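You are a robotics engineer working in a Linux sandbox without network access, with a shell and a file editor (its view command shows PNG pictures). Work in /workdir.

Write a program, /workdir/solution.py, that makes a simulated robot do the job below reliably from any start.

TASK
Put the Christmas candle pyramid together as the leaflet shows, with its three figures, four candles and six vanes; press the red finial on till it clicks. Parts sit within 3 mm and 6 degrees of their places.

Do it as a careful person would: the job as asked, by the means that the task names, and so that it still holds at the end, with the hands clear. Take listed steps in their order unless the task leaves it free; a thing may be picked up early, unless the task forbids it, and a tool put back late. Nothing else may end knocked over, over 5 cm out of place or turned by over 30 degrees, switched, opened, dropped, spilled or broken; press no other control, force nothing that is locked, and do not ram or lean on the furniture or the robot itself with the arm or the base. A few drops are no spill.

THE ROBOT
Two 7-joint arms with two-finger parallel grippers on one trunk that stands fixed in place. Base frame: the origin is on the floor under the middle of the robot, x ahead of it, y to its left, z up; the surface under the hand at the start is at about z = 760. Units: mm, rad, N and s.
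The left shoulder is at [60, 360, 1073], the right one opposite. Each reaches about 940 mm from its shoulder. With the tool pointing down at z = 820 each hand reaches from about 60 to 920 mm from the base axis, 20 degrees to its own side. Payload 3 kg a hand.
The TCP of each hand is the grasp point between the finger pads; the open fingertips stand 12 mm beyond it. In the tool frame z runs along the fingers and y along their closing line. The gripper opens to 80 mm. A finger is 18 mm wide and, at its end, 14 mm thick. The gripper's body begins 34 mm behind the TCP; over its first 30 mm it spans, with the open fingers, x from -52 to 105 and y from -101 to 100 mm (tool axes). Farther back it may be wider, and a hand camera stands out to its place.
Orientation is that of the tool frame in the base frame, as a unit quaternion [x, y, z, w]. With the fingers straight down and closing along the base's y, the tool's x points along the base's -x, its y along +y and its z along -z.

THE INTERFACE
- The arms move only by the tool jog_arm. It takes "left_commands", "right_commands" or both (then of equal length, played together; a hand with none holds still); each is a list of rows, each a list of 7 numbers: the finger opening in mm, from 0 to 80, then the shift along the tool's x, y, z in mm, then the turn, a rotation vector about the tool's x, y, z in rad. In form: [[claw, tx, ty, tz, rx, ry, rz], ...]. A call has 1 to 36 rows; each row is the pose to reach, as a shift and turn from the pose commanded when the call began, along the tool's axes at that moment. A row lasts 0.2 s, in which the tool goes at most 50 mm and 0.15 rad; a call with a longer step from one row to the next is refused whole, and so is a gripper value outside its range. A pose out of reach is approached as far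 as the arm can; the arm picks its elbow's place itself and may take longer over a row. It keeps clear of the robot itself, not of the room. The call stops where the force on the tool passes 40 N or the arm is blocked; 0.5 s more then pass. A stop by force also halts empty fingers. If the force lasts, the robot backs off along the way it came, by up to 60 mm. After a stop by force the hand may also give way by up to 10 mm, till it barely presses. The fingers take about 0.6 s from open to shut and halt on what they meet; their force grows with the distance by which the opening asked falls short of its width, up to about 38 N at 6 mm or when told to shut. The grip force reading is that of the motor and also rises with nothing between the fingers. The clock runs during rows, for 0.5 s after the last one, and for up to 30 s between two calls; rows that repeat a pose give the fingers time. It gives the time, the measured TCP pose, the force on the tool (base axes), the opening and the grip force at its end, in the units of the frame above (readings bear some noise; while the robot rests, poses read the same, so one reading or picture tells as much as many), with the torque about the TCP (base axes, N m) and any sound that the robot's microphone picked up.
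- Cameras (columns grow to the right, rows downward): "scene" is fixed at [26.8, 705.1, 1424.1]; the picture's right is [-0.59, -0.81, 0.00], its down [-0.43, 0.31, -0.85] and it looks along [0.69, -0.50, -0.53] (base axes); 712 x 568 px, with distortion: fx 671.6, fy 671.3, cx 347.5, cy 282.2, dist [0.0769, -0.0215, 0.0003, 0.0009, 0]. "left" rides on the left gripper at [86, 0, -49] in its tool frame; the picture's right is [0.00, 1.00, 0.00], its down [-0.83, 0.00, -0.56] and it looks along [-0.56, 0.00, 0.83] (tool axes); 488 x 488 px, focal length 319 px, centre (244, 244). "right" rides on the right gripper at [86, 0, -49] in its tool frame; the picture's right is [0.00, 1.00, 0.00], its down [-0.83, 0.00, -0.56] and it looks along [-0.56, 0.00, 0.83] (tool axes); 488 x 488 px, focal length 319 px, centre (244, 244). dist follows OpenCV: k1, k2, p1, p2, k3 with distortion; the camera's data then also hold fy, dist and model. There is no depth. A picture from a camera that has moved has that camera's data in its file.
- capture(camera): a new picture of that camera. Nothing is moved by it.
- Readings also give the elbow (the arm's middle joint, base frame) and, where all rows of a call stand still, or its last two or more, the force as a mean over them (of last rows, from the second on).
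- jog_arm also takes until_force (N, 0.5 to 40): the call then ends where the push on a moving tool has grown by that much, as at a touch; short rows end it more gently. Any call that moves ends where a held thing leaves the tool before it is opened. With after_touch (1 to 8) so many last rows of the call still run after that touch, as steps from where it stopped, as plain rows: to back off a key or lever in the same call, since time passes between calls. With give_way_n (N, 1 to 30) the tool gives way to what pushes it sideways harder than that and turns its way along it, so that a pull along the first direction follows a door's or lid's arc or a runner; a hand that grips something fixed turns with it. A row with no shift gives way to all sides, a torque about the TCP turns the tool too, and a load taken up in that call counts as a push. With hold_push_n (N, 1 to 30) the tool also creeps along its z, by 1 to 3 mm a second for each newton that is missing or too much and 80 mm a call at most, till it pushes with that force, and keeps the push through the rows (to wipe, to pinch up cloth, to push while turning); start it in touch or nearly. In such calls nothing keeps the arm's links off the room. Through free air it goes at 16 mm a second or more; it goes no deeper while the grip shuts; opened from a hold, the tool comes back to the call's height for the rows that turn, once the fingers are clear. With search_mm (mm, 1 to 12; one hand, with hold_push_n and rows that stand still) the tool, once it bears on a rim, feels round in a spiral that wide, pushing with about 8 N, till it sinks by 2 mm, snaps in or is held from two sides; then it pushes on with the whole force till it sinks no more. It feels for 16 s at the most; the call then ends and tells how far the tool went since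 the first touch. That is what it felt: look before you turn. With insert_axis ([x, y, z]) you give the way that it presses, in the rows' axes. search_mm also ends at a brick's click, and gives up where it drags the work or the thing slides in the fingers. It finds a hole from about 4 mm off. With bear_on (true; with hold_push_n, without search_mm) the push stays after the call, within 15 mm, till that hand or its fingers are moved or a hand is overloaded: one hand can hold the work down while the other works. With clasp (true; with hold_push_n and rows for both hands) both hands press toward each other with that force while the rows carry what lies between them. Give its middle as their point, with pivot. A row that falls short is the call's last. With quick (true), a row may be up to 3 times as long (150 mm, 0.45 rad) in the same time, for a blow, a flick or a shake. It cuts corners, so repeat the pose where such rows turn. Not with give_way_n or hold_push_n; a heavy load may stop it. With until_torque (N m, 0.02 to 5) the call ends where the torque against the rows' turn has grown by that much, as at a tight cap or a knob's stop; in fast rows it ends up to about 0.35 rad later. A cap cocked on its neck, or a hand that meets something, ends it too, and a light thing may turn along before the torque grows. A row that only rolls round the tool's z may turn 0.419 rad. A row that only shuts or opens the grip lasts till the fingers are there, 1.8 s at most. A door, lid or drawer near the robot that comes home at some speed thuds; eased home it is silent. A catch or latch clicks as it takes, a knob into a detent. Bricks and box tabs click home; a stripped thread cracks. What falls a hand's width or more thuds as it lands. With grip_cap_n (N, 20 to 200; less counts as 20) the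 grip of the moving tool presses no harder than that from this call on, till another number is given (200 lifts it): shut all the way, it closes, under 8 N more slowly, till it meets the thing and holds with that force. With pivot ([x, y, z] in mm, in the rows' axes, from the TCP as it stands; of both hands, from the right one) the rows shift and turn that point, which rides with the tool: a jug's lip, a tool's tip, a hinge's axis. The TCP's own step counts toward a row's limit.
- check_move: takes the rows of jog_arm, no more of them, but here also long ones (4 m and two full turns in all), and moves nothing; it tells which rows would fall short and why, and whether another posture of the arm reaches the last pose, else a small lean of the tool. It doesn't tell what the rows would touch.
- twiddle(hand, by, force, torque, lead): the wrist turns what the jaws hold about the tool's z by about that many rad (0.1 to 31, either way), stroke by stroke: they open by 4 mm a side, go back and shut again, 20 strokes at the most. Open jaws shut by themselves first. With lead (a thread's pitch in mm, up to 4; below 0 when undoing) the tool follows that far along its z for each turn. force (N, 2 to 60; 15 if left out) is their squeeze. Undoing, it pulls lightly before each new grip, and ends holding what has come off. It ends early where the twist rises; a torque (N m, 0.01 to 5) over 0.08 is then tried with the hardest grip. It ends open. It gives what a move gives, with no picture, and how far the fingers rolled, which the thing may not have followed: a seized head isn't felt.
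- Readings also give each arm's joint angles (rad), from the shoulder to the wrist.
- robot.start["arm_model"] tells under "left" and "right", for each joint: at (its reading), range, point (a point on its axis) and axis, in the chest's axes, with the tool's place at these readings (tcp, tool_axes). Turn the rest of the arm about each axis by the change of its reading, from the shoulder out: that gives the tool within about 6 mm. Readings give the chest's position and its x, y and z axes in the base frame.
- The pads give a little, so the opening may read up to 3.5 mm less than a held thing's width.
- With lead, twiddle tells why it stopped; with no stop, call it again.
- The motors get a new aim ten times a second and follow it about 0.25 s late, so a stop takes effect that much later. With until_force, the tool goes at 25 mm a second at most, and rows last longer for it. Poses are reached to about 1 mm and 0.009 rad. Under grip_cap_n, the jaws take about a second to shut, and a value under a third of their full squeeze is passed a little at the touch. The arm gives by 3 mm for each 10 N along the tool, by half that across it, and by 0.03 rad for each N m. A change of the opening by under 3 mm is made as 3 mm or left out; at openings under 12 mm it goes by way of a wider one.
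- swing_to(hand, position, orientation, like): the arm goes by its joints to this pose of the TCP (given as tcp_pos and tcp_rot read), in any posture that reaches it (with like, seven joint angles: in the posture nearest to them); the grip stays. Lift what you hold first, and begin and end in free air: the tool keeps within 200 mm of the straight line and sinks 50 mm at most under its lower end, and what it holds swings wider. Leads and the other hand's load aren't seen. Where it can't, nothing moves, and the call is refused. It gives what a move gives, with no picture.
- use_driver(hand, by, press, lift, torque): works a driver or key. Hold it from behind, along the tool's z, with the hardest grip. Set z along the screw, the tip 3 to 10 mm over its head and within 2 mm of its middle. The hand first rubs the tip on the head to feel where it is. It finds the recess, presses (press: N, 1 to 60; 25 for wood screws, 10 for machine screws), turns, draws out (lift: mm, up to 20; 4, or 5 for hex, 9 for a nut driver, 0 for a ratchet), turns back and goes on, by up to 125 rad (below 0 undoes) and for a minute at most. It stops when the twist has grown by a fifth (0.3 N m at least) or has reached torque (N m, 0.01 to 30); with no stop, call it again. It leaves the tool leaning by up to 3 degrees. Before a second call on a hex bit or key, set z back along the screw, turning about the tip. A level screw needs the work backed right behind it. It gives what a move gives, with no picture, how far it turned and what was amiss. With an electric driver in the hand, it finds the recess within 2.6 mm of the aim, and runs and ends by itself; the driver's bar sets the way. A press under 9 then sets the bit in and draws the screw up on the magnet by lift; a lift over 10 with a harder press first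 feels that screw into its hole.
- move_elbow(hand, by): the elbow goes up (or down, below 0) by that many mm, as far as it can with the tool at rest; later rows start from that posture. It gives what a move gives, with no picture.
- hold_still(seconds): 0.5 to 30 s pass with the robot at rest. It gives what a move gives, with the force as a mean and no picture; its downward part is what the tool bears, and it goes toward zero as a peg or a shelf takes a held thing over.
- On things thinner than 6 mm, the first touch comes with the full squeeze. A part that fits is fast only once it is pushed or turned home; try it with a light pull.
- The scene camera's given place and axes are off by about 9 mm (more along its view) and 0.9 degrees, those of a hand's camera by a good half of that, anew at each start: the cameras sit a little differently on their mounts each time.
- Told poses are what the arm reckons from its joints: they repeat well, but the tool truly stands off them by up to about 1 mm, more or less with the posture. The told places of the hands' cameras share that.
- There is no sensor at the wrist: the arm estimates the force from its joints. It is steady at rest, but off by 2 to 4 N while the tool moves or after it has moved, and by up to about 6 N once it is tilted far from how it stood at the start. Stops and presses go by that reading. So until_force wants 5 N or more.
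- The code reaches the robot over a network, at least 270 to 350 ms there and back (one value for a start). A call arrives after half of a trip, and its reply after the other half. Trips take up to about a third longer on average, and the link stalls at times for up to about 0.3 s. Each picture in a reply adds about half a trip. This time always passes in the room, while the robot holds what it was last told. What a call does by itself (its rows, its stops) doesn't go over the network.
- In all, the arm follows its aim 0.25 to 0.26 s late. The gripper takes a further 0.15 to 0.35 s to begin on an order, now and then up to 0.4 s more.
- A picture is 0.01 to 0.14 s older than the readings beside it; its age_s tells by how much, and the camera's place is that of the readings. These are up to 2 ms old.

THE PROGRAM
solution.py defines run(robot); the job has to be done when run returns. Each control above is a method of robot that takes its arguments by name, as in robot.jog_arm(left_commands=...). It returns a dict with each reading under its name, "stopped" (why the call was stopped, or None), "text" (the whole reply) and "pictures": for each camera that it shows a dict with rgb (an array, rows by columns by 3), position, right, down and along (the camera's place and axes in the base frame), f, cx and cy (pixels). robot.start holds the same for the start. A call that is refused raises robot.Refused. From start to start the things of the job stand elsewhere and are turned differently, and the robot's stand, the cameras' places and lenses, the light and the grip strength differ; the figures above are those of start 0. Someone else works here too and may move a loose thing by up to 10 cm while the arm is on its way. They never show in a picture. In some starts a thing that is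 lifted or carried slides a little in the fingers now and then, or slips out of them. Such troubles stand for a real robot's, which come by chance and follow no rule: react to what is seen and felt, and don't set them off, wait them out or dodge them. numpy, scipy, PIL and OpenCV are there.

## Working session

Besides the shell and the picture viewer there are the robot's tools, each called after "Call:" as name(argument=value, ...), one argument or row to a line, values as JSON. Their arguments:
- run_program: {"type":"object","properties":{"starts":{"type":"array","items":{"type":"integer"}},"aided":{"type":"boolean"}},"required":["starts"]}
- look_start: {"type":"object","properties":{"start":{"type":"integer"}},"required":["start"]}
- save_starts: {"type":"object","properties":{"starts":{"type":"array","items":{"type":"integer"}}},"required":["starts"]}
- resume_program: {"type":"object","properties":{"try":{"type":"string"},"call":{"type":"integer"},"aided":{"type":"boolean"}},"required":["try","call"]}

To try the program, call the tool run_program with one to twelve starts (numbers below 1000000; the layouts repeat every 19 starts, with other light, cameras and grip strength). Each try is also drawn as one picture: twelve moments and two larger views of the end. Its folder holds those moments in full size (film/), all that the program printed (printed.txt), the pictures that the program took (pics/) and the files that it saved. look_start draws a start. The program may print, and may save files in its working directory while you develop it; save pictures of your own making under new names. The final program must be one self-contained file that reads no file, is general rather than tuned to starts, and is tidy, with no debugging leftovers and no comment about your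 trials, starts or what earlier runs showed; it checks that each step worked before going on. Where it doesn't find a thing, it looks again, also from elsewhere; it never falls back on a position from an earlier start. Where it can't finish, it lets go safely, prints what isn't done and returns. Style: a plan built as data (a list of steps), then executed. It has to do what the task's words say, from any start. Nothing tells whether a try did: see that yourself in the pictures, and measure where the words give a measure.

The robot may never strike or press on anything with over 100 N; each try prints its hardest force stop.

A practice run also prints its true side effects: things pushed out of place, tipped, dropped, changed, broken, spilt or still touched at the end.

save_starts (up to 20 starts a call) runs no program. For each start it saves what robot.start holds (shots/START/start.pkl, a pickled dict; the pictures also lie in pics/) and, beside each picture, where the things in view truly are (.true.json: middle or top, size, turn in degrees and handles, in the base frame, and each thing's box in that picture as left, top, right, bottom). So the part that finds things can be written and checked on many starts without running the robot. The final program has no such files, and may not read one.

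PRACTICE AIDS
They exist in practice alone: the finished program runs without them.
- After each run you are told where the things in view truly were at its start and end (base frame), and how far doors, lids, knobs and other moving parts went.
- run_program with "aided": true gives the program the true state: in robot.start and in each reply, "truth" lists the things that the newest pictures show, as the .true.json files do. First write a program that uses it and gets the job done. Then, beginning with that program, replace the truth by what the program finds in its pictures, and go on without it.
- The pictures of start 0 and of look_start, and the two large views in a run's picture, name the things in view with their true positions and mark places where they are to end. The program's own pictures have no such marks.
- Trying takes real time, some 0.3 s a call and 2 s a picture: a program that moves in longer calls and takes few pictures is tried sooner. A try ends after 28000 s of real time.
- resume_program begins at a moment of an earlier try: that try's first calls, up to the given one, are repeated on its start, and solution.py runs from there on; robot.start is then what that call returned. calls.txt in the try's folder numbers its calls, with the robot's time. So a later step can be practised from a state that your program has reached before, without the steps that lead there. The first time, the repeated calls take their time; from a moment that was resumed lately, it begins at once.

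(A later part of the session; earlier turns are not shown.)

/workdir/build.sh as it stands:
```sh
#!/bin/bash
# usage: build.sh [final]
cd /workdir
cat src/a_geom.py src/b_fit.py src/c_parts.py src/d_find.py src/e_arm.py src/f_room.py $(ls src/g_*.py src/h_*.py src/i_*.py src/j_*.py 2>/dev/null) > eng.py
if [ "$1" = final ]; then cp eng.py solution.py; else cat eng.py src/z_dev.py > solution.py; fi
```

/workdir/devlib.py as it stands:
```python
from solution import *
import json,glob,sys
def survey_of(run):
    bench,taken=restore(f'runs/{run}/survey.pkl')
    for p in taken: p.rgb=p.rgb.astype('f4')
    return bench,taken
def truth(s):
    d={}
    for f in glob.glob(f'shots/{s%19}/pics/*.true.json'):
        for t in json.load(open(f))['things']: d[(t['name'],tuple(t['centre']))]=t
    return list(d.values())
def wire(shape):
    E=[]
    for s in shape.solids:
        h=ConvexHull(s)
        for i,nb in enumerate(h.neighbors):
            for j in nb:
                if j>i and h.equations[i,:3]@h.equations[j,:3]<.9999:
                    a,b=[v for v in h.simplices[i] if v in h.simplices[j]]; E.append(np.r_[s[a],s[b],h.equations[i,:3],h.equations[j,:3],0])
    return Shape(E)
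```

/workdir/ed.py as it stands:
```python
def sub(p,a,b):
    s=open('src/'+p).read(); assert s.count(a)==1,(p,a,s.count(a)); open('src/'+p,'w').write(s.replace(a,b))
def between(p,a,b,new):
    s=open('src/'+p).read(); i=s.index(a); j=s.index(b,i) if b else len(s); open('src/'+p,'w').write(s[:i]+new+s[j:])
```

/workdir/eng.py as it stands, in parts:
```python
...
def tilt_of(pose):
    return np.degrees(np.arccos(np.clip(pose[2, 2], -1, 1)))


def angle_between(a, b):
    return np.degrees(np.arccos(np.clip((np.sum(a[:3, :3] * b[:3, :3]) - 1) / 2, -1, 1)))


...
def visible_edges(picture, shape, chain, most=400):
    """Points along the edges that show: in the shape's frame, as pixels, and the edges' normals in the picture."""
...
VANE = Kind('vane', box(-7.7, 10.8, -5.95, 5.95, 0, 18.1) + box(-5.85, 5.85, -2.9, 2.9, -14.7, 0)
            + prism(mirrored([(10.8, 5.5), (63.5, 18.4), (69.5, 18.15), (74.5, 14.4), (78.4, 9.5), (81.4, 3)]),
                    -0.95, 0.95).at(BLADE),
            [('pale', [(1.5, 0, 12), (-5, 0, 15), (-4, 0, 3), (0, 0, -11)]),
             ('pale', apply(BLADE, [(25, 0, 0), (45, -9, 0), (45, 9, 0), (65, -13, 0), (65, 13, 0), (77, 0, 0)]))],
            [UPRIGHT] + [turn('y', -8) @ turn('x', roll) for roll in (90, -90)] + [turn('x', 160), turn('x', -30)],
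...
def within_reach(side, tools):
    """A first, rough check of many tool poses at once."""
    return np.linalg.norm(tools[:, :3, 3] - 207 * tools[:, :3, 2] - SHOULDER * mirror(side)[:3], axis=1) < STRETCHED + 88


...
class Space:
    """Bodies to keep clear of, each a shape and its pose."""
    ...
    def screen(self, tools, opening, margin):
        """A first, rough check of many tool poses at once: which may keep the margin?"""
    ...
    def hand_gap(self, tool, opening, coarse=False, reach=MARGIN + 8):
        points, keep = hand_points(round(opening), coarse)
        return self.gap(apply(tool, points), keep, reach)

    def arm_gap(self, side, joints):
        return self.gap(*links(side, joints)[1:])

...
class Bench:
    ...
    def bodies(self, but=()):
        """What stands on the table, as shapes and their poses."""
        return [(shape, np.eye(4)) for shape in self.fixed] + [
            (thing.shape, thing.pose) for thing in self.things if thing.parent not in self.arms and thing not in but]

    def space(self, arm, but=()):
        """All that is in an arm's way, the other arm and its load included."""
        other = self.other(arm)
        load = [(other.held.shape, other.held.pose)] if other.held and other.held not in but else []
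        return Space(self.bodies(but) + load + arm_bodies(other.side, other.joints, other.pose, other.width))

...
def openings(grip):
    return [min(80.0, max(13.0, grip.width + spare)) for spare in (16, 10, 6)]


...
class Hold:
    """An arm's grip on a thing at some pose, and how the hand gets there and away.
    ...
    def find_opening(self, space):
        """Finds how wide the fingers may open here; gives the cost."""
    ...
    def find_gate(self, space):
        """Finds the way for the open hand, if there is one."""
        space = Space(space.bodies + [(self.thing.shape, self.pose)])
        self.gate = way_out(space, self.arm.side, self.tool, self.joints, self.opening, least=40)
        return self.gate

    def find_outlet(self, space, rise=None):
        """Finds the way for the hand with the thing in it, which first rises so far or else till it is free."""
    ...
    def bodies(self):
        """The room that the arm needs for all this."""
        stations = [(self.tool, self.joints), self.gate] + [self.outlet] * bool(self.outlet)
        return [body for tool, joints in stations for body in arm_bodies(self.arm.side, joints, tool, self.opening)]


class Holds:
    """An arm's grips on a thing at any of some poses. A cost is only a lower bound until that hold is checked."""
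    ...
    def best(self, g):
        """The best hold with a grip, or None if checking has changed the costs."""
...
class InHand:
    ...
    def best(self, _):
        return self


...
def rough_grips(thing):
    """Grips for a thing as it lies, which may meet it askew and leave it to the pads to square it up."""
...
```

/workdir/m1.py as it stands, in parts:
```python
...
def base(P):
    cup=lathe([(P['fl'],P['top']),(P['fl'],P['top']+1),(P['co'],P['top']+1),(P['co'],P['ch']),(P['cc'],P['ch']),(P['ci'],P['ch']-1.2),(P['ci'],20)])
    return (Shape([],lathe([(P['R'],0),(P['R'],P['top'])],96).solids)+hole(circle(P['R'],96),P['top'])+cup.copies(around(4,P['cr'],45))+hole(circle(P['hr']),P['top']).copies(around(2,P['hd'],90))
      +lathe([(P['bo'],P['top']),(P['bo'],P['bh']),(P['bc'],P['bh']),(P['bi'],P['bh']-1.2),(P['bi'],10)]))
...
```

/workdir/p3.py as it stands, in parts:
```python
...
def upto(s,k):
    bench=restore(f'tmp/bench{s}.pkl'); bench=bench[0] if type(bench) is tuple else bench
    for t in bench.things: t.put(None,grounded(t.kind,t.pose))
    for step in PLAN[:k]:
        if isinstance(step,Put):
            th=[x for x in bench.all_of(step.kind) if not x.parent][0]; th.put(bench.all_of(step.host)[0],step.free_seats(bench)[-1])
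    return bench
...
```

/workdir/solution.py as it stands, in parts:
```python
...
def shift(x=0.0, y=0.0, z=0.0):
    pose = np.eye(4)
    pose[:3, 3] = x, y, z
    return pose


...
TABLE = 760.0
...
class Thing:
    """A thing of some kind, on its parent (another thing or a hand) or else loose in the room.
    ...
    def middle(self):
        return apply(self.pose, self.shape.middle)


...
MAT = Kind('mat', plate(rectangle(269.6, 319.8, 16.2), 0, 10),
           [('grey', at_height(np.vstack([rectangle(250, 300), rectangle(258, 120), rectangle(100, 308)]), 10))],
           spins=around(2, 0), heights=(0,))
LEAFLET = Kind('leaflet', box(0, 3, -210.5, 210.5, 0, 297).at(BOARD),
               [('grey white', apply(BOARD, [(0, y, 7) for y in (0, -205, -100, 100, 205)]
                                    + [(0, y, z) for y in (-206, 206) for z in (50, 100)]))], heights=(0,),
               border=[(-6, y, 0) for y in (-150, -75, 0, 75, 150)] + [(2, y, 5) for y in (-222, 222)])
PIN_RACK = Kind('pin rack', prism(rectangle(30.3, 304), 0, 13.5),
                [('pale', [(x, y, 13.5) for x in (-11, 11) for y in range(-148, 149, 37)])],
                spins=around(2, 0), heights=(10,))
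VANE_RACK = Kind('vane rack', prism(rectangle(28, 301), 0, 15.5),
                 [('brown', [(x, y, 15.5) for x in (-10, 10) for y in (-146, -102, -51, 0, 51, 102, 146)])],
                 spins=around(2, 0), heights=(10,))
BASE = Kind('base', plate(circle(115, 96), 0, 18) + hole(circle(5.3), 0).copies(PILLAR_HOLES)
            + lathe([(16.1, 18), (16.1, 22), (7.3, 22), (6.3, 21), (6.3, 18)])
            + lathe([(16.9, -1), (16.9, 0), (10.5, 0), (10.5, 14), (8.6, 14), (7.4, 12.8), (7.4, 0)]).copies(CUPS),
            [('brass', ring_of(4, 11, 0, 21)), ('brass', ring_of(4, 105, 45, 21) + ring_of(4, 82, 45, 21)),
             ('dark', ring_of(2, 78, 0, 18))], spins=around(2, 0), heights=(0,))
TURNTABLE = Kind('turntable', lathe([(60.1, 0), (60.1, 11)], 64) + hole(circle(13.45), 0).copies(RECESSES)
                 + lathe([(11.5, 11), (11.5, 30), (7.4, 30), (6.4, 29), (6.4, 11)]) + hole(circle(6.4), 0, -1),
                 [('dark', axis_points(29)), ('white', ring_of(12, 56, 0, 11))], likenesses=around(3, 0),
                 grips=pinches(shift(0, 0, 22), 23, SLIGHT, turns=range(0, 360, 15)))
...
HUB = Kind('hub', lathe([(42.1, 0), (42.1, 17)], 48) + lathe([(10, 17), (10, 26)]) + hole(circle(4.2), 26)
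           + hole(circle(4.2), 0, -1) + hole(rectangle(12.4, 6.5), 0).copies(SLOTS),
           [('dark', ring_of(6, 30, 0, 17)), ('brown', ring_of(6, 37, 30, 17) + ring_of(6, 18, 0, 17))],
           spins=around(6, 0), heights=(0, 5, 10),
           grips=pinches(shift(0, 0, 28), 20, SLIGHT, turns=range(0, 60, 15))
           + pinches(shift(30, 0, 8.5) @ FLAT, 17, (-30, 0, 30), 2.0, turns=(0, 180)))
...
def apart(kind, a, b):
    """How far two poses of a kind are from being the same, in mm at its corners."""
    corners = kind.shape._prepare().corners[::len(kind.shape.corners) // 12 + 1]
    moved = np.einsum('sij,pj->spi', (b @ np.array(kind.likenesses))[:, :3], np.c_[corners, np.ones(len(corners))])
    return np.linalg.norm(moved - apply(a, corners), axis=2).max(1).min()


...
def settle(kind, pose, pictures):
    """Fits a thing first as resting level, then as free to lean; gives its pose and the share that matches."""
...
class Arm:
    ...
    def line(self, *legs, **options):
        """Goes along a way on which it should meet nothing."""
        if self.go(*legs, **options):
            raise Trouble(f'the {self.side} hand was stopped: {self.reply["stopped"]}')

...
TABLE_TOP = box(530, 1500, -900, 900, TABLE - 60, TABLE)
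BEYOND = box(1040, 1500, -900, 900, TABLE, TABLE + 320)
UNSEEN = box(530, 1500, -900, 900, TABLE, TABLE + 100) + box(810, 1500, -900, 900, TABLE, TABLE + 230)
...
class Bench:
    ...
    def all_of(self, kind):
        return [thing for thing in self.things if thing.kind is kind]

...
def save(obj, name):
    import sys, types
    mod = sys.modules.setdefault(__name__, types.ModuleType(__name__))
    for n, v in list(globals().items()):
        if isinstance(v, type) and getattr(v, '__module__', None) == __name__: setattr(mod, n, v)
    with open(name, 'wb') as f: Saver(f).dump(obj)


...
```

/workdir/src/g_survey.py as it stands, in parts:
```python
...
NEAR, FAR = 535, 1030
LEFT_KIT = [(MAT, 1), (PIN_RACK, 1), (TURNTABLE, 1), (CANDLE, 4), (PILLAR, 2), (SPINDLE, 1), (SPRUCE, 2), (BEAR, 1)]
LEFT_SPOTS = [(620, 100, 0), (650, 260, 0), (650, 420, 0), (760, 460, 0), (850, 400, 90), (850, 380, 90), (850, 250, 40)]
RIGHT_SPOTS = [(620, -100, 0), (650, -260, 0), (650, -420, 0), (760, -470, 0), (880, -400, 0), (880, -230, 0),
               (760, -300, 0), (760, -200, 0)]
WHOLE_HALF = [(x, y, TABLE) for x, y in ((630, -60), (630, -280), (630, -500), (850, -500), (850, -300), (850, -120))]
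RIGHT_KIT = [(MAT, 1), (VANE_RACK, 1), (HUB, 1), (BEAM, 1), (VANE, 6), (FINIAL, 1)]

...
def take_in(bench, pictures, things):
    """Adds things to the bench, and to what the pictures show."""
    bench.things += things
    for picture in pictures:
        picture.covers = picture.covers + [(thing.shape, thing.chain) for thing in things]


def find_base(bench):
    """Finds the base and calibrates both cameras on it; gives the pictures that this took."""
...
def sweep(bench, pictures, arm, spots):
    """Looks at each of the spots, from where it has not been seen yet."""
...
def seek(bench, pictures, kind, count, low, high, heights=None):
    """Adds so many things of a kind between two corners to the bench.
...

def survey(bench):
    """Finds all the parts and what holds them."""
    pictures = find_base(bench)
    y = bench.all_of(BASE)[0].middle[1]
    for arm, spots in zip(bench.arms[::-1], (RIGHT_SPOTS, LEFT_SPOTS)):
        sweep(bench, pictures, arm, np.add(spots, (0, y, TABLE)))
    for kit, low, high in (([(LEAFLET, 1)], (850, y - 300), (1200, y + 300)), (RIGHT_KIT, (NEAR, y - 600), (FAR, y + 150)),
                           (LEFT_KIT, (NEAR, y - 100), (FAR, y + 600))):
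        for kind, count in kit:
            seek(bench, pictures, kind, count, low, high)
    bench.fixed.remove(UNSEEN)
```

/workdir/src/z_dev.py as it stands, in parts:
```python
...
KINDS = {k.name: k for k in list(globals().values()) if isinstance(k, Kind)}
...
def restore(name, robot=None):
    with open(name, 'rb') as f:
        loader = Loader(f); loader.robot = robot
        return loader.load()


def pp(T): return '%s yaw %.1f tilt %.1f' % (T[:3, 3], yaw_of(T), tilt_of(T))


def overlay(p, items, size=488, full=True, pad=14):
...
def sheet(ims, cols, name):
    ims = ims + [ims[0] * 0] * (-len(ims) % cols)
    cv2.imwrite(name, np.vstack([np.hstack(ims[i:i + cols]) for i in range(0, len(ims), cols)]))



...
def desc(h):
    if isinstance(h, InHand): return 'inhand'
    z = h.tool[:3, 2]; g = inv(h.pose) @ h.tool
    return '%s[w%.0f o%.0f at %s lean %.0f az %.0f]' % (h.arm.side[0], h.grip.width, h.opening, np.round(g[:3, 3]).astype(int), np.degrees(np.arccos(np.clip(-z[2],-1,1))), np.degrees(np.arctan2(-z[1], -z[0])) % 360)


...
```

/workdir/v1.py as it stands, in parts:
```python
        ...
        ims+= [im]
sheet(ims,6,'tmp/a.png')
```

View /workdir/runs/022_start50/survey.png

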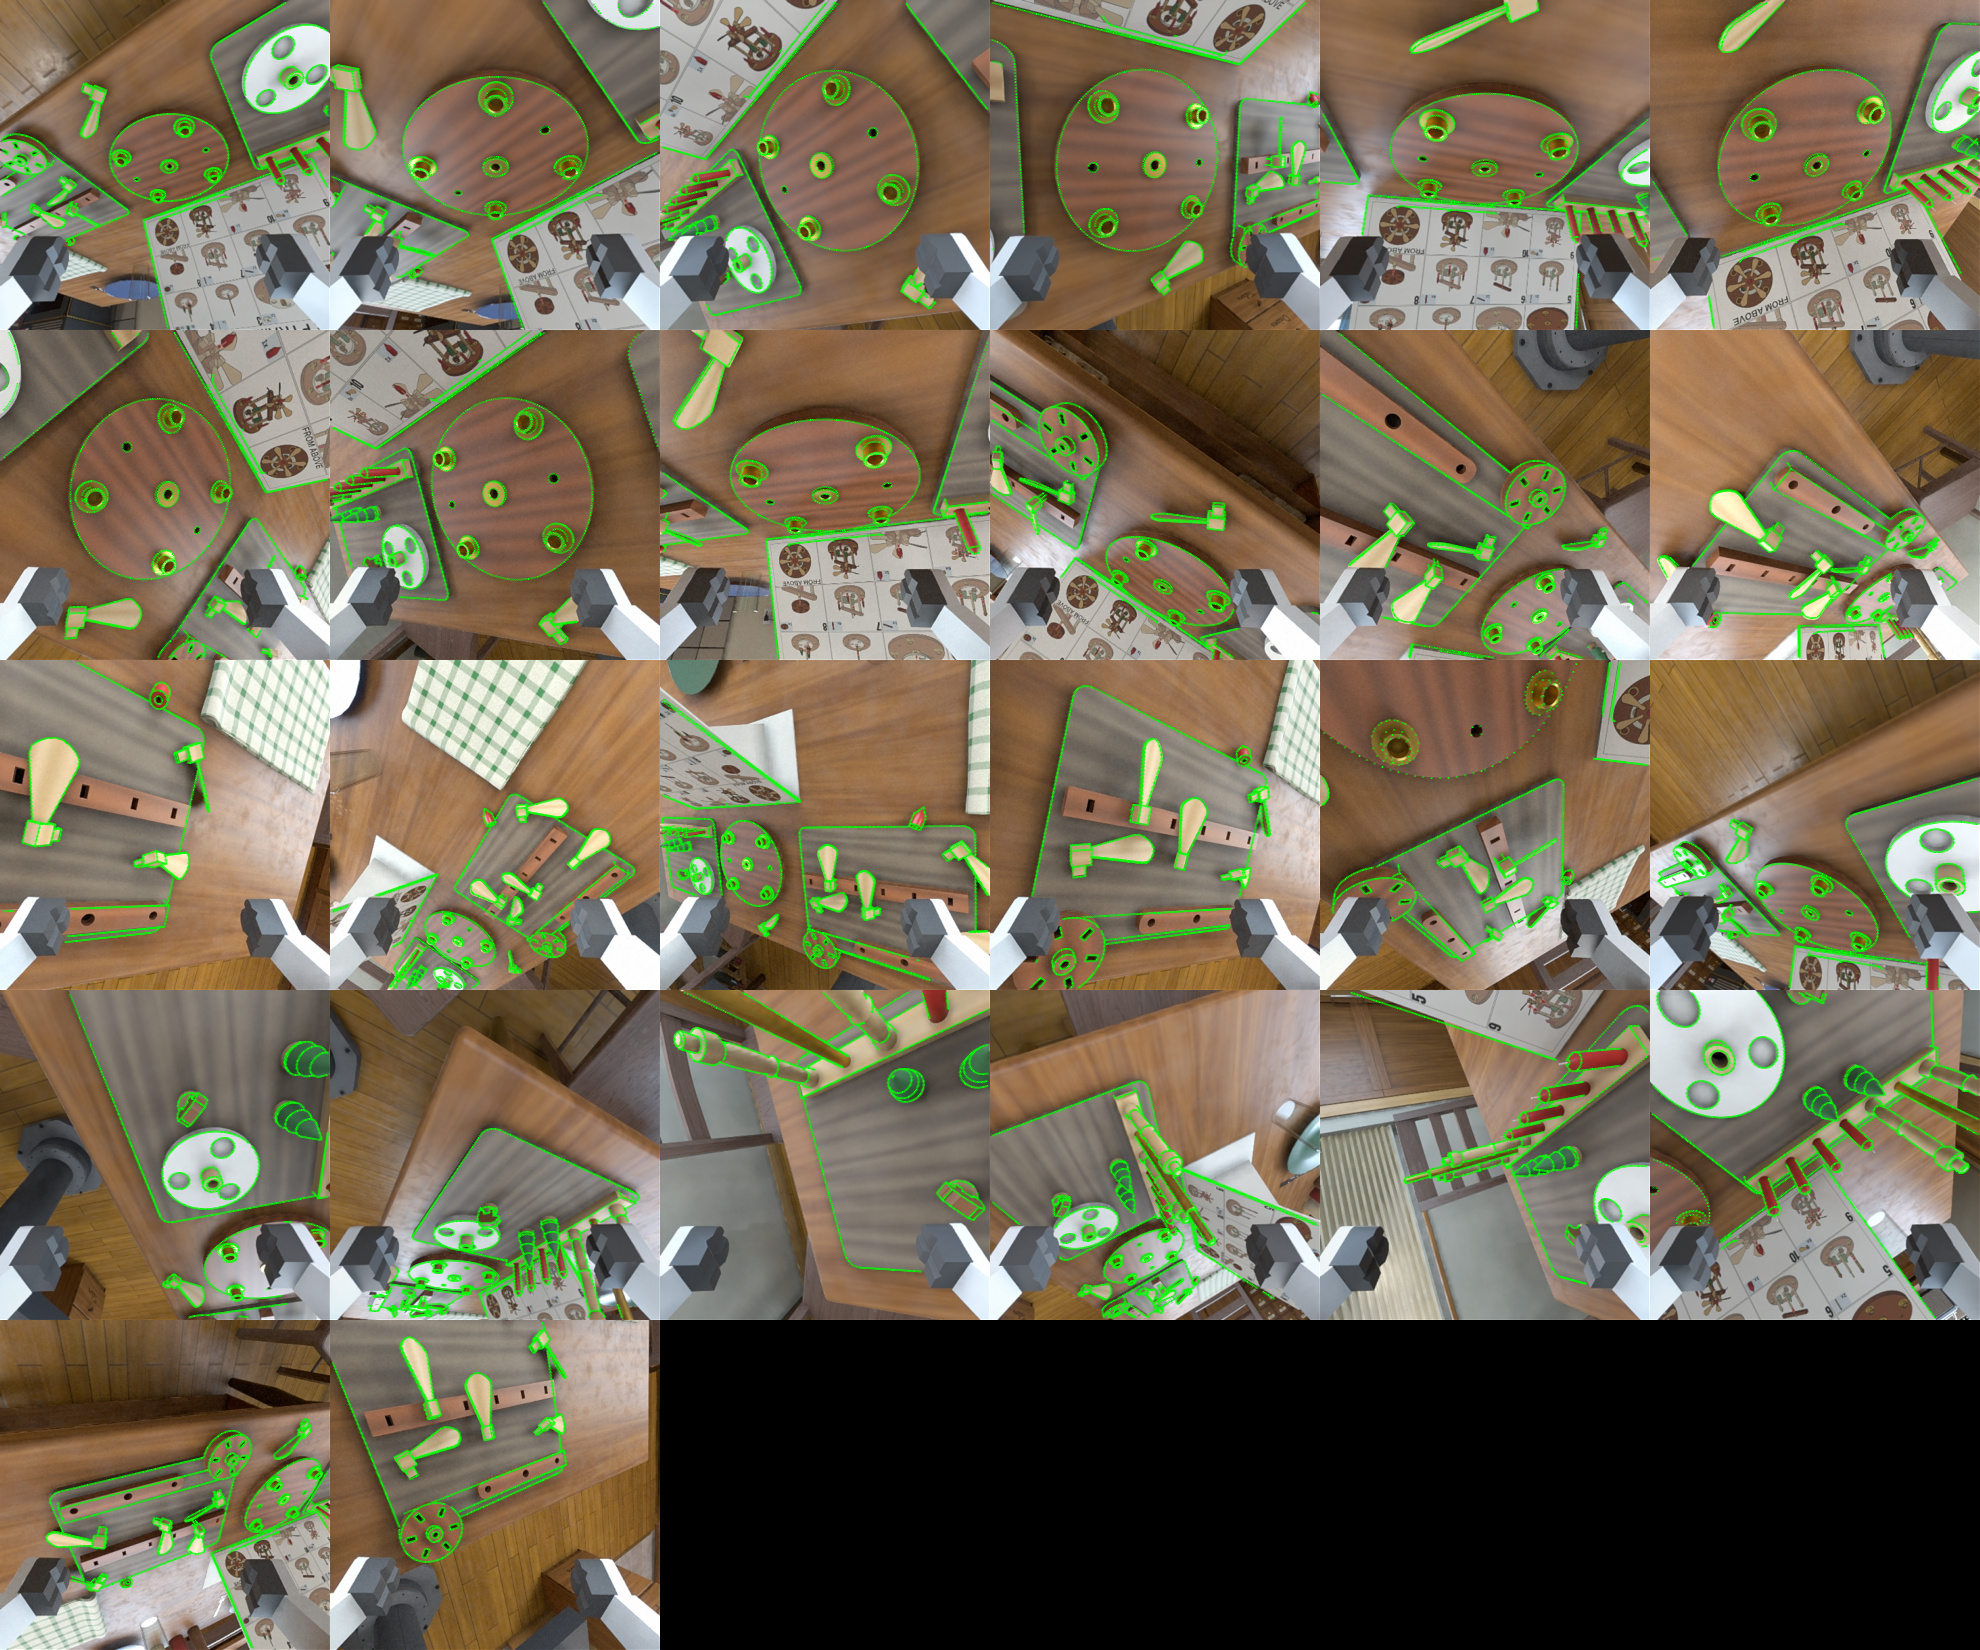

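```bash
cd /workdir && cat > tmp/k.py <<'EOF'
from ed import *
sub('g_survey.py',"LEFT_KIT = [(MAT, 1), (PIN_RACK, 1), (TURNTABLE, 1),","LEFT_KIT = [(TURNTABLE, 1),")
sub('g_survey.py',"RIGHT_KIT = [(MAT, 1), (VANE_RACK, 1), (HUB, 1),","RIGHT_KIT = [(HUB, 1),")
between('g_survey.py','def survey(bench)',None,'''def seek_tray(bench, pictures, rack, offset, low, high):
    """Adds a mat to the bench, and the rack that stands on it so far from its middle."""
    (mat,) = seek(bench, pictures, MAT, 1, low, high)
    pose, share = max((settle(rack, mat.pose @ spin @ shift(offset, 0, 10), pictures) for spin in MAT.spins),
                      key=lambda found: found[1])
    if share > 0.2:
        take_in(bench, pictures, [Thing(rack, pose)])
    else:
        seek(bench, pictures, rack, 1, low, high)


def take_stock(bench, pictures):
    y = bench.all_of(BASE)[0].middle[1]
    seek(bench, pictures, LEAFLET, 1, (850, y - 300), (1200, y + 300))
    for tray, kit, corners in (((VANE_RACK, 22), RIGHT_KIT, ((NEAR, y - 600), (FAR, y + 150))),
                               ((PIN_RACK, 98), LEFT_KIT, ((NEAR, y - 100), (FAR, y + 600)))):
        seek_tray(bench, pictures, *tray, *corners)
        for kind, count in kit:
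            seek(bench, pictures, kind, count, *corners)


def survey(bench):
    """Finds all the parts and what holds them."""
    pictures = find_base(bench)
    for arm, spots in zip(bench.arms[::-1], (RIGHT_SPOTS, LEFT_SPOTS)):
        sweep(bench, pictures, arm, np.add(spots, (0, bench.all_of(BASE)[0].middle[1], TABLE)))
    take_stock(bench, pictures)
    bench.fixed.remove(UNSEEN)
''')
EOF
python tmp/k.py; ./build.sh
cat > f5.py <<'EOF'
"""Re-runs the detector on saved surveys (all pictures that were taken) -> tmp/benchN.pkl"""
from devlib import *
import solution as S
for s in [int(a) for a in sys.argv[1:] if a.isdigit()]:
    bench,taken=survey_of(glob.glob(f'runs/022_start{s}')[0][5:]); P=taken[4:]; old=bench.things; base=old[0]; bench.things=[base]; line=[]
    for p in P: p.covers=[(base.shape,base.chain)]
    S.look_closer=lambda *a:line.append('CLOSER ') or []; S.sweep=lambda *a:line.append('SWEEP ')
    f=S.settle
    def spy(kind,pose,pictures):
        r=f(kind,pose,pictures)
        if 'rack' in kind.name: line.append('%s %.2f '%(kind.name,r[1]))
        return r
    S.settle=spy; take_stock(bench,P); S.settle=f
    print(s,''.join(line),[(t.kind.name,np.round(t.middle).tolist(),round(getattr(t,'score',0),2)) for t in bench.things if min(apart(t.kind,t.pose,o.pose) for o in old if o.kind is t.kind)>3],flush=True)
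    bench.fixed=[TABLE_TOP,BEYOND]; save(bench,f'tmp/bench{s}.pkl')
EOF
python f5.py 50 52 & python f5.py 55 43; wait; for s in 38 40 45 47 48 49 51 54; do cp runs/022_start$s/ck00.pkl tmp/bench$s.pkl; done; ls runs/022_start55/pics | wc -l
```

```text
50 vane rack 0.21 vane rack 0.69 pin rack 0.12 pin rack 0.61  [('vane rack', [769.0, -264.0, 778.0], 0), ('beam', [645.0, -325.0, 776.0], np.float64(1.07))]
55 vane rack 0.13 vane rack 0.60 pin rack 0.11 pin rack 0.53  [('candle', [847.0, 338.0, 812.0], np.float64(0.8))]
52 CLOSER vane rack 0.17 vane rack 0.68 pin rack 0.53 pin rack 0.11  []
43 vane rack 0.72 vane rack 0.18 pin rack 0.11 pin rack 0.68  []
74
```

```bash
cd /workdir && export OMP_NUM_THREADS=1 OPENBLAS_NUM_THREADS=1; (timeout 560 python p2.py 38 40 43 45 47 48 -s > tmp/o1.txt 2>&1 & timeout 560 python p2.py 49 50 51 52 54 55 -s > tmp/o2.txt 2>&1; wait); cat tmp/o1.txt tmp/o2.txt | cut -c1-260
```

```text
start 38 by 119
bear       1s (790,491 t0) l[w12 o28 at [-3  0 26] lean 12 az 170] ROUGH skew 1 DOWN (590,59 t0) (590,58 t0) l[w33 o49 at [ 1 -2 27] lean 30 az 180] -> az179 lean 29/179 o16
candle     7s (847,424 t1) l[w14 o30 at [ 3  0 36] lean 60 az 148] => r[w14 o30 at [ 9  0 66] lean 93 az 263] -> az314 lean 80/257 o16
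vane       3s (810,-155 t2) r[w12 o28 at [ 1  0 15] lean 3 az 2] => l[w2 o18 at [62  0 12] lean 90 az 110] -> az89 lean 89/89 o15
vane       2s (813,-53 t2) r[w12 o28 at [-3 -1 17] lean 36 az 190] ROUGH skew 11 => l[w2 o18 at [61 -1 11] lean 85 az 108] -> az149 lean 97/136 o15
vane       4s (880,-278 t74) r[w2 o18 at [ 58 -11   7] lean 31 az 183] ROUGH skew 26 => l[w12 o28 at [-2  0 14] lean 43 az 83] => r[w2 o18 at [61 -1 11] lean 88 az 267] -> az269 lean 97/256 o15
vane       6s (792,-374 t61) r[w2 o18 at [ 42 -13   9] lean 28 az 240] ROUGH skew 30 FAIL there is no way to put a vane on the hub [ 757.36 -361.8   772.78] yaw -29.5 tilt 92.0
finial     5s (860,-336 t89) r[w19 o35 at [-5  0 -2] lean 13 az 203] => l[w19 o35 at [ 0  0 22] lean 64 az 114] -> az0 lean 0/159 o16
start 40 by 119
candle     6s (848,425 t0) l[w14 o30 at [ 3  0 36] lean 60 az 135] => r[w14 o30 at [ 9  0 66] lean 93 az 263] -> az315 lean 80/257 o16
vane       3s (585,57 t89) r[w33 o49 at [ 2 -9  2] lean 1 az 84] => l[w2 o18 at [62  0 12] lean 80 az 108] -> az90 lean 89/90 o15
vane       3s (714,-219 t75) r[w2 o18 at [ 60 -11   7] lean 21 az 180] ROUGH skew 23 => l[w12 o28 at [ 0  0 15] lean 27 az 143] -> az150 lean 0/76 o5
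vane       1s (845,-48 t74) r[w33 o49 at [-1 -8  4] lean 12 az 210] ROUGH skew 18 => l[w2 o18 at [60 -2 10] lean 56 az 101] -> az270 lean 110/229 o15
vane       0s FAIL no vane can be picked up [ 875.12 -395.55  780.03] yaw -165.8 tilt 149.7
finial     4s (684,-312 t89) r[w19 o35 at [-5  0 -2] lean 1 az 218] => l[w19 o35 at [ 0  0 21] lean 64 az 114] -> az0 lean 0/121 o16
start 43 by 120
candle     7s (848,425 t0) l[w14 o30 at [ 3  0 36] lean 60 az 134] => r[w14 o30 at [ 9  0 66] lean 93 az 263] -> az314 lean 80/257 o16
vane       4s (582,-131 t90) r[w33 o39 at [-3 -8  2] lean 28 az 258] => l[w2 o18 at [62  0 12] lean 66 az 109] -> az89 lean 90/89 o15
vane       3s (898,-306 t81) r[w2 o18 at [40 -7  9] lean 41 az 203] ROUGH skew 21 FAIL there is no way to put a vane on the hub [ 862.1  -313.37  780.89] yaw 4.0 tilt 103.1
vane       4s (756,-340 t73) r[w33 o49 at [ 1 -6  4] lean 0 az 346] ROUGH skew 18 FAIL there is no way to put a vane on the hub [ 773.8  -372.39  768.69] yaw 110.0 tilt 90.0
vane       0s FAIL no vane can be picked up [ 842.12 -102.25  777.81] yaw 98.4 tilt 71.6
finial     9s (733,-207 t91) r[w36 o52 at [ 8 -4 18] lean 48 az 200] ROUGH skew 4 => l[w19 o35 at [-1  0 21] lean 26 az 165] -> az0 lean 19/147 o16
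start 45 by 120
candle     7s (848,425 t0) l[w14 o30 at [ 3  0 36] lean 60 az 126] => r[w14 o30 at [ 9  0 66] lean 93 az 263] -> az314 lean 80/257 o16
vane       5s (726,-348 t74) r[w2 o18 at [ 60 -11   6] lean 28 az 190] ROUGH skew 17 => l[w12 o28 at [ 1  0 15] lean 76 az 70] -> az149 lean 0/236 o5
vane       4s (706,-151 t75) r[w2 o18 at [ 60 -11   7] lean 21 az 160] ROUGH skew 23 => l[w12 o28 at [ 1  0 15] lean 25 az 142] -> az89 lean 0/186 o5
vane       2s (808,-57 t2) r[w12 o28 at [-3 -1 17] lean 36 az 190] ROUGH skew 9 => l[w2 o18 at [60 -2 10] lean 66 az 99] -> az269 lean 110/229 o15
vane       1s (827,-373 t74) r[w2 o18 at [ 60 -11   7] lean 14 az 90] ROUGH skew 31 => l[w12 o28 at [ 0  0 15] lean 91 az 90] -> az329 lean 0/68 o5
finial     3s (824,-280 t88) r[w19 o35 at [-5  0  7] lean 11 az 211] => l[w19 o35 at [ 0  0 21] lean 74 az 111] -> az0 lean 0/30 o16
start 47 by -31
candle     6s (848,274 t0) l[w14 o30 at [ 3  0 36] lean 60 az 142] => r[w14 o30 at [ 7  0 61] lean 100 az 260] -> az314 lean 69/264 o16
vane       2s (708,-506 t88) r[w33 o49 at [ 0 -9  2] lean 1 az 144] => l[w2 o18 at [61  1 12] lean 73 az 108] -> az89 lean 82/102 o15
vane       3s (808,-521 t90) r[w2 o18 at [ 60 -11   5] lean 28 az 170] ROUGH skew 2 => l[w12 o28 at [ 0  0 15] lean 77 az 71] -> az149 lean 0/65 o5
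vane       4s (825,-394 t74) r[w2 o18 at [ 60 -11   7] lean 21 az 160] ROUGH skew 24 => l[w12 o28 at [ 0  0 15] lean 93 az 63] => r[w2 o18 at [62  0 12] lean 40 az 240] -> az269 lean 89/269 o15
vane       3s (808,-208 t2) r[w12 o28 at [-3 -1 17] lean 36 az 190] ROUGH skew 10 FAIL there is no way to put a vane on the hub [ 771.84 -208.2   784.94] yaw 10.0 tilt 2.5
finial     3s (691,-421 t89) r[w19 o35 at [-5  0 -2] lean 3 az 344] => l[w19 o35 at [-1  0 21] lean 67 az 84] -> az0 lean 9/149 o16
start 48 by 20
candle     9s (848,325 t0) l[w14 o30 at [ 3  0 36] lean 60 az 138] => r[w14 o30 at [ 7  0 61] lean 85 az 257] -> az314 lean 70/264 o16
vane       4s (578,-203 t89) r[w33 o43 at [ 2 -9  2] lean 1 az 92] => l[w2 o18 at [61  0 12] lean 50 az 120] -> az89 lean 89/89 o15
vane       3s (701,-471 t77) r[w2 o18 at [ 60 -11   6] lean 28 az 170] ROUGH skew 14 => l[w12 o28 at [ 1  0 15] lean 28 az 143] -> az149 lean 0/254 o5
vane       4s (843,-436 t74) r[w2 o18 at [ 58 -11   6] lean 44 az 242] ROUGH skew 23 => l[w33 o49 at [0 7 2] lean 115 az 134] => r[w2 o18 at [62  0 12] lean 48 az 238] -> az269 lean 89/269 o15
vane       5s (855,-259 t72) r[w2 o18 at [ 58 -14   6] lean 30 az 239] ROUGH skew 23 FAIL there is no way to put a vane on the hub [ 816.87 -261.18  786.99] yaw -1.9 tilt 92.6
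finial     5s (710,-319 t89) r[w19 o25 at [-5  0 -2] lean 4 az 293] => l[w19 o35 at [ 0  0 21] lean 40 az 120] -> az0 lean 0/137 o16
start 49 by 20
bear       2s (715,373 t0) l[w12 o28 at [-2  0 26] lean 0 az 229] ROUGH skew 0 DOWN (590,140 t0) (590,140 t0) r[w33 o49 at [ 1 -2 27] lean 30 az 270] -> az179 lean 29/179 o16
candle     9s (848,325 t0) l[w14 o30 at [ 3  0 36] lean 60 az 145] => r[w14 o30 at [ 7  0 61] lean 103 az 257] -> az314 lean 69/264 o16
vane       3s (585,-62 t89) r[w33 o49 at [ 2 -9  2] lean 1 az 179] => l[w2 o18 at [62  0 12] lean 50 az 120] -> az89 lean 90/89 o15
vane       2s (825,-160 t95) r[w2 o18 at [ 61 -11   6] lean 21 az 220] ROUGH skew 2 => l[w12 o28 at [ 0  0 15] lean 23 az 142] -> az149 lean 0/324 o5
vane       3s (800,-427 t5) r[w12 o28 at [-7 -2 17] lean 48 az 249] ROUGH skew 9 FAIL there is no way to put a vane on the hub [ 779.66 -458.28  775.25] yaw 65.6 tilt 6.5
finial     5s (872,-281 t89) r[w19 o35 at [-5  0 -3] lean 10 az 179] => l[w19 o35 at [-1  0 21] lean 51 az 127] -> az0 lean 9/149 o16
start 50 by 70
candle     6s (847,375 t0) l[w14 o30 at [ 3  0 36] lean 60 az 149] => r[w14 o30 at [ 9  0 66] lean 93 az 263] -> az314 lean 80/257 o16
vane       4s (605,13 t89) l[w33 o49 at [ 2 -9  2] lean 2 az 292] => r[w2 o18 at [61 -1 11] lean 77 az 272] -> az269 lean 97/256 o15
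vane       3s (715,-176 t75) r[w2 o18 at [ 60 -11   7] lean 21 az 200] ROUGH skew 23 => l[w12 o28 at [ 0  0 15] lean 26 az 142] -> az149 lean 0/101 o5
vane       2s (761,-265 t41) r[w12 o22 at [ 1 -1 15] lean 28 az 90] ROUGH skew 13 => l[w2 o18 at [61 -1 11] lean 67 az 106] -> az89 lean 97/76 o15
vane       3s (823,-418 t79) r[w33 o49 at [ 1 -9  3] lean 12 az 220] ROUGH skew 10 FAIL there is no way to put a vane on the hub [ 849.45 -392.38  777.25] yaw -140.0 tilt 90.0
finial     5s (901,-342 t121) r[w19 o35 at [-3  0 -6] lean 19 az 149] => l[w19 o35 at [-1  0 21] lean 31 az 61] -> az0 lean 10/149 o16
start 51 by 19
bear       2s (786,393 t1) l[w33 o49 at [ 1  1 27] lean 12 az 170] ROUGH skew 1 DOWN (590,139 t0) (590,139 t0) r[w33 o49 at [ 1 -2 27] lean 30 az 270] -> az179 lean 30/179 o16
candle     8s (849,323 t0) l[w14 o30 at [ 3  0 36] lean 60 az 149] => r[w14 o30 at [ 7  0 61] lean 85 az 257] -> az314 lean 69/264 o16
vane       2s (633,-313 t25) r[w12 o18 at [-2  0 14] lean 38 az 152] => l[w2 o18 at [62  0 12] lean 85 az 123] -> az89 lean 89/89 o15
vane       3s (645,-202 t74) r[w2 o18 at [ 60 -11   6] lean 28 az 300] ROUGH skew 17 => l[w12 o28 at [ 0  0 15] lean 50 az 118] -> az149 lean 0/128 o5
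vane       8s (783,-182 t75) r[w2 o18 at [26 -6 12] lean 7 az 150] ROUGH skew 38 FAIL there is no way to put a vane on the hub [ 798.47 -147.35  785.95] yaw -120.1 tilt 113.0
finial     9s (719,-321 t90) r[w19 o29 at [-5  4 18] lean 0 az 234] ROUGH skew 5 => l[w19 o35 at [-5  0 -2] lean 70 az 80] => r[w19 o35 at [-1  0 21] lean 41 az 235] -> az0 lean 9/209 o16
start 52 by 120
candle     6s (848,423 t0) l[w14 o30 at [ 3  0 36] lean 60 az 150] => r[w14 o30 at [ 9  0 66] lean 93 az 263] -> az314 lean 79/257 o16
vane       2s (818,-159 t89) r[w33 o49 at [ 3 -8  2] lean 11 az 163] => l[w2 o18 at [62  0 12] lean 40 az 100] -> az89 lean 89/89 o15
vane       4s (691,-380 t73) r[w2 o18 at [ 60 -11   7] lean 21 az 70] ROUGH skew 26 => l[w12 o28 at [ 1  0 15] lean 27 az 143] -> az149 lean 0/140 o5
vane       0s FAIL no vane can be picked up [ 897.39 -294.97  767.2 ] yaw 77.8 tilt 74.4
finial     4s (801,-228 t91) r[w19 o35 at [-5  0 -2] lean 2 az 204] => l[w19 o35 at [ 0  0 22] lean 64 az 114] -> az0 lean 0/320 o16
start 54 by 20
candle     6s (847,325 t0) l[w14 o30 at [ 3  0 36] lean 60 az 143] => r[w14 o30 at [ 7  0 61] lean 85 az 257] -> az314 lean 69/264 o16
vane       3s (611,-15 t89) r[w33 o49 at [ 2 -9  2] lean 1 az 43] => l[w2 o18 at [61  0 12] lean 50 az 120] -> az89 lean 90/89 o15
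vane       2s (819,-461 t90) r[w33 o49 at [ 0 -9  2] lean 1 az 23] => l[w2 o18 at [61  2 12] lean 67 az 56] -> az149 lean 75/176 o15
vane       2s CRANK 60 l[w2 o18 at [60 -2 10] lean 111 az 109] (801,-153 t2) r[w12 o28 at [-2  0 14] lean 38 az 183] => l[w2 o18 at [59  3 13] lean 53 az 156] -> az29 lean 61/102 o15
vane      10s (740,-464 t89) r[w2 o18 at [ 61 -11   6] lean 24 az 208] ROUGH skew 10 FAIL there is no way to put a vane on the hub [ 738.37 -427.52  776.  ] yaw -95.1 tilt 99.5
finial     5s (730,-371 t88) r[w19 o35 at [-5  0  6] lean 22 az 352] => l[w19 o35 at [-1  0 21] lean 62 az 161] -> az0 lean 10/149 o16
start 55 by 120
candle     7s (848,424 t0) l[w14 o30 at [ 3  0 36] lean 60 az 132] => r[w14 o30 at [ 9  0 66] lean 93 az 263] -> az315 lean 80/257 o16
vane       3s (807,-209 t2) r[w12 o28 at [ 1  0 15] lean 3 az 19] => l[w2 o18 at [61  0 12] lean 90 az 110] -> az90 lean 90/90 o15
vane       1s (807,-260 t2) r[w12 o28 at [ 0  0 15] lean 3 az 24] => l[w2 o18 at [61 -1 11] lean 68 az 106] -> az150 lean 97/136 o15
vane       2s (807,-56 t2) r[w12 o28 at [-3 -1 17] lean 36 az 190] ROUGH skew 9 => l[w2 o18 at [60 -2 10] lean 66 az 99] -> az270 lean 110/229 o15
vane       2s (724,-347 t72) r[w2 o18 at [ 59 -11   7] lean 21 az 150] ROUGH skew 26 => l[w12 o28 at [ 1  0 15] lean 86 az 95] -> az330 lean 0/64 o5
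finial     3s (895,-267 t89) r[w19 o35 at [-5  3  1] lean 24 az 210] ROUGH skew 17 FAIL there is no way to put a finial on the spindle [ 907.66 -253.69  769.41] yaw -60.9 tilt 89.3
```

```bash
cd /workdir && cat > p5.py <<'EOF'
"""Why can a loose thing not be picked? python p5.py START KIND x y"""
from p3 import *
import collections
def stages(bench,th,arm,grips):
    H=Holds(bench.bodies([th]),arm,th,[th.pose],grips,None,0,[np.eye(4)]); T=H.tools.reshape(-1,4,4)
    print(arm.side,'grips',len(grips),'reach',within_reach(arm.side,T).sum(),'screen',(within_reach(arm.side,T)&H.space.screen(T,0,2)).sum(),'ik',np.isfinite(H.costs).sum())
    C=collections.Counter(); best=[]
    for g in np.flatnonzero(np.isfinite(H.costs[:,0]))[:1500]:
        h=Hold(arm,th,grips[g],th.pose,T[g],H.joints[g,0]); sp=H.space
        gap=max(Space(sp.bodies+[(th.shape,th.pose)]).hand_gap(h.tool,o,reach=10) for o in openings(h.grip)); 
        c=h.find_opening(sp)
        why='arm' if sp.arm_gap(arm.side,h.joints)<3 else 'opening' if c==np.inf else 'gate' if not h.find_gate(sp) else 'outlet' if not h.find_outlet(sp) else 'ok'
        C[why]+=1; h.opening=h.opening or 0; best.append((round(gap,1),why,round(H.costs[g,0],1),desc(h),round(angle_between(h.grip.pose,h.grip.settled))))
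    print(dict(C)); 
    for b in sorted(best)[::-1][:6]: print('   ',b)
if __name__=='__main__':
    for s,kind,x,y in zip(*[iter(sys.argv[1:])]*4):
        bench=upto(s,14); th=min(bench.all_of(KINDS[kind]),key=lambda t:np.hypot(t.middle[0]-float(x),t.middle[1]-float(y)))
        for v in bench.all_of(VANE):
            if v is not th and tilt_of(v.pose)<4: bench.things.remove(v)
        print(s,pp(th.pose),'middle',th.middle); stages(bench,th,bench.arms[1],rough_grips(th))
EOF
python p5.py 40 vane 840 -403 43 vane 834 -66 52 vane 902 -258 34 vane 901 -177 23 finial 900 -186
```

```text
40 [ 875.12 -395.55  780.03] yaw -165.8 tilt 149.7 middle [ 839.53 -402.81  772.94]
right grips 1056 reach 498 screen 184 ik 166
{'opening': 166}
    (np.float64(-0.4), 'opening', np.float64(3.3), 'r[w12 o18 at [2 3 3] lean 18 az 240]', 16)
    (np.float64(-0.4), 'opening', np.float64(3.0), 'r[w12 o18 at [2 3 3] lean 18 az 240]', 16)
    (np.float64(-0.6), 'opening', np.float64(2.9), 'r[w12 o0 at [3 2 3] lean 28 az 222]', 17)
    (np.float64(-0.6), 'opening', np.float64(2.5), 'r[w12 o0 at [3 2 3] lean 28 az 222]', 17)
    (np.float64(-0.7), 'opening', np.float64(3.6), 'r[w12 o0 at [3 2 3] lean 28 az 232]', 18)
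    (np.float64(-0.7), 'opening', np.float64(2.8), 'r[w12 o0 at [3 2 3] lean 28 az 232]', 18)
43 [ 842.12 -102.25  777.81] yaw 98.4 tilt 71.6 middle [833.5  -66.44 781.49]
right grips 8544 reach 194 screen 56 ik 24
{'opening': 19, 'arm': 3, 'gate': 2}
    (np.float64(0.2), 'gate', np.float64(3.5), 'r[w2 o18 at [ 55 -11  10] lean 54 az 266]', 39)
    (np.float64(0.1), 'gate', np.float64(3.3), 'r[w2 o18 at [37 -8 12] lean 54 az 266]', 39)
    (np.float64(-0.8), 'opening', np.float64(3.1), 'r[w2 o13 at [ 57 -10   8] lean 54 az 266]', 39)
    (np.float64(-0.9), 'arm', np.float64(2.9), 'r[w2 o0 at [39 -6 10] lean 54 az 266]', 39)
    (np.float64(-1.3), 'opening', np.float64(3.9), 'r[w2 o13 at [ 53 -13  10] lean 54 az 266]', 39)
    (np.float64(-1.3), 'opening', np.float64(3.7), 'r[w2 o13 at [35 -9 12] lean 54 az 266]', 39)
52 [ 897.39 -294.97  767.2 ] yaw 77.8 tilt 74.4 middle [ 901.88 -258.43  771.07]
right grips 10656 reach 270 screen 27 ik 0
{}
34 [ 901.08 -177.48  770.77] yaw 60.0 tilt 57.6 middle [ 916.97 -144.07  769.7 ]
right grips 2148 reach 108 screen 0 ik 0
{}
23 [ 900.13 -186.29  767.35] yaw 158.1 tilt 51.5 middle [ 888.14 -178.88  778.56]
right grips 32760 reach 11616 screen 2176 ik 1442
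{'arm': 1210, 'opening': 218, 'gate': 10, 'ok': 4}
    (np.float64(3.9), 'arm', np.float64(2.5), 'r[w19 o0 at [-2 -1 27] lean 37 az 138]', 6)
    (np.float64(3.9), 'arm', np.float64(2.5), 'r[w19 o0 at [-2 -1 27] lean 37 az 138]', 6)
    (np.float64(2.9), 'arm', np.float64(2.8), 'r[w19 o0 at [-4  2 26] lean 24 az 170]', 17)
    (np.float64(2.9), 'arm', np.float64(2.8), 'r[w19 o0 at [-4  2 26] lean 24 az 170]', 17)
    (np.float64(2.9), 'arm', np.float64(2.8), 'r[w19 o0 at [-4  2 26] lean 24 az 170]', 17)
    (np.float64(2.9), 'arm', np.float64(2.8), 'r[w19 o0 at [-4  2 26] lean 24 az 170]', 17)
```

```bash
cd /workdir && cat > v2.py <<'EOF'
"""Close views of things from survey pictures: python v2.py START KIND x y ..."""
from devlib import *
ims=[]
for s,kind,x,y in zip(*[iter(sys.argv[1:])]*4):
    run=glob.glob(f'runs/0[12][23]_start{s}')[0][5:]; _,taken=survey_of(run); bench=restore(f'tmp/bench{s}.pkl'); bench=bench[0] if type(bench) is tuple else bench
    th=min(bench.all_of(KINDS[kind]),key=lambda t:np.hypot(t.middle[0]-float(x),t.middle[1]-float(y)))
    P=sorted(taken[4:],key=lambda p:-len(visible_edges(p,th.shape,th.chain,2000)[0]))[:4]
    for p in P:
        p.covers=[]; im=overlay(p,[(th.shape,th.chain)],360,False,45); cv2.putText(im,s,(4,16),0,.6,(0,255,255),2); ims.append(im)
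sheet(ims,4,'tmp/a.png')
EOF
python v2.py 40 vane 840 -403 43 vane 834 -66 52 vane 902 -258 34 vane 901 -177 23 finial 900 -186
```

```text
(no output)
```

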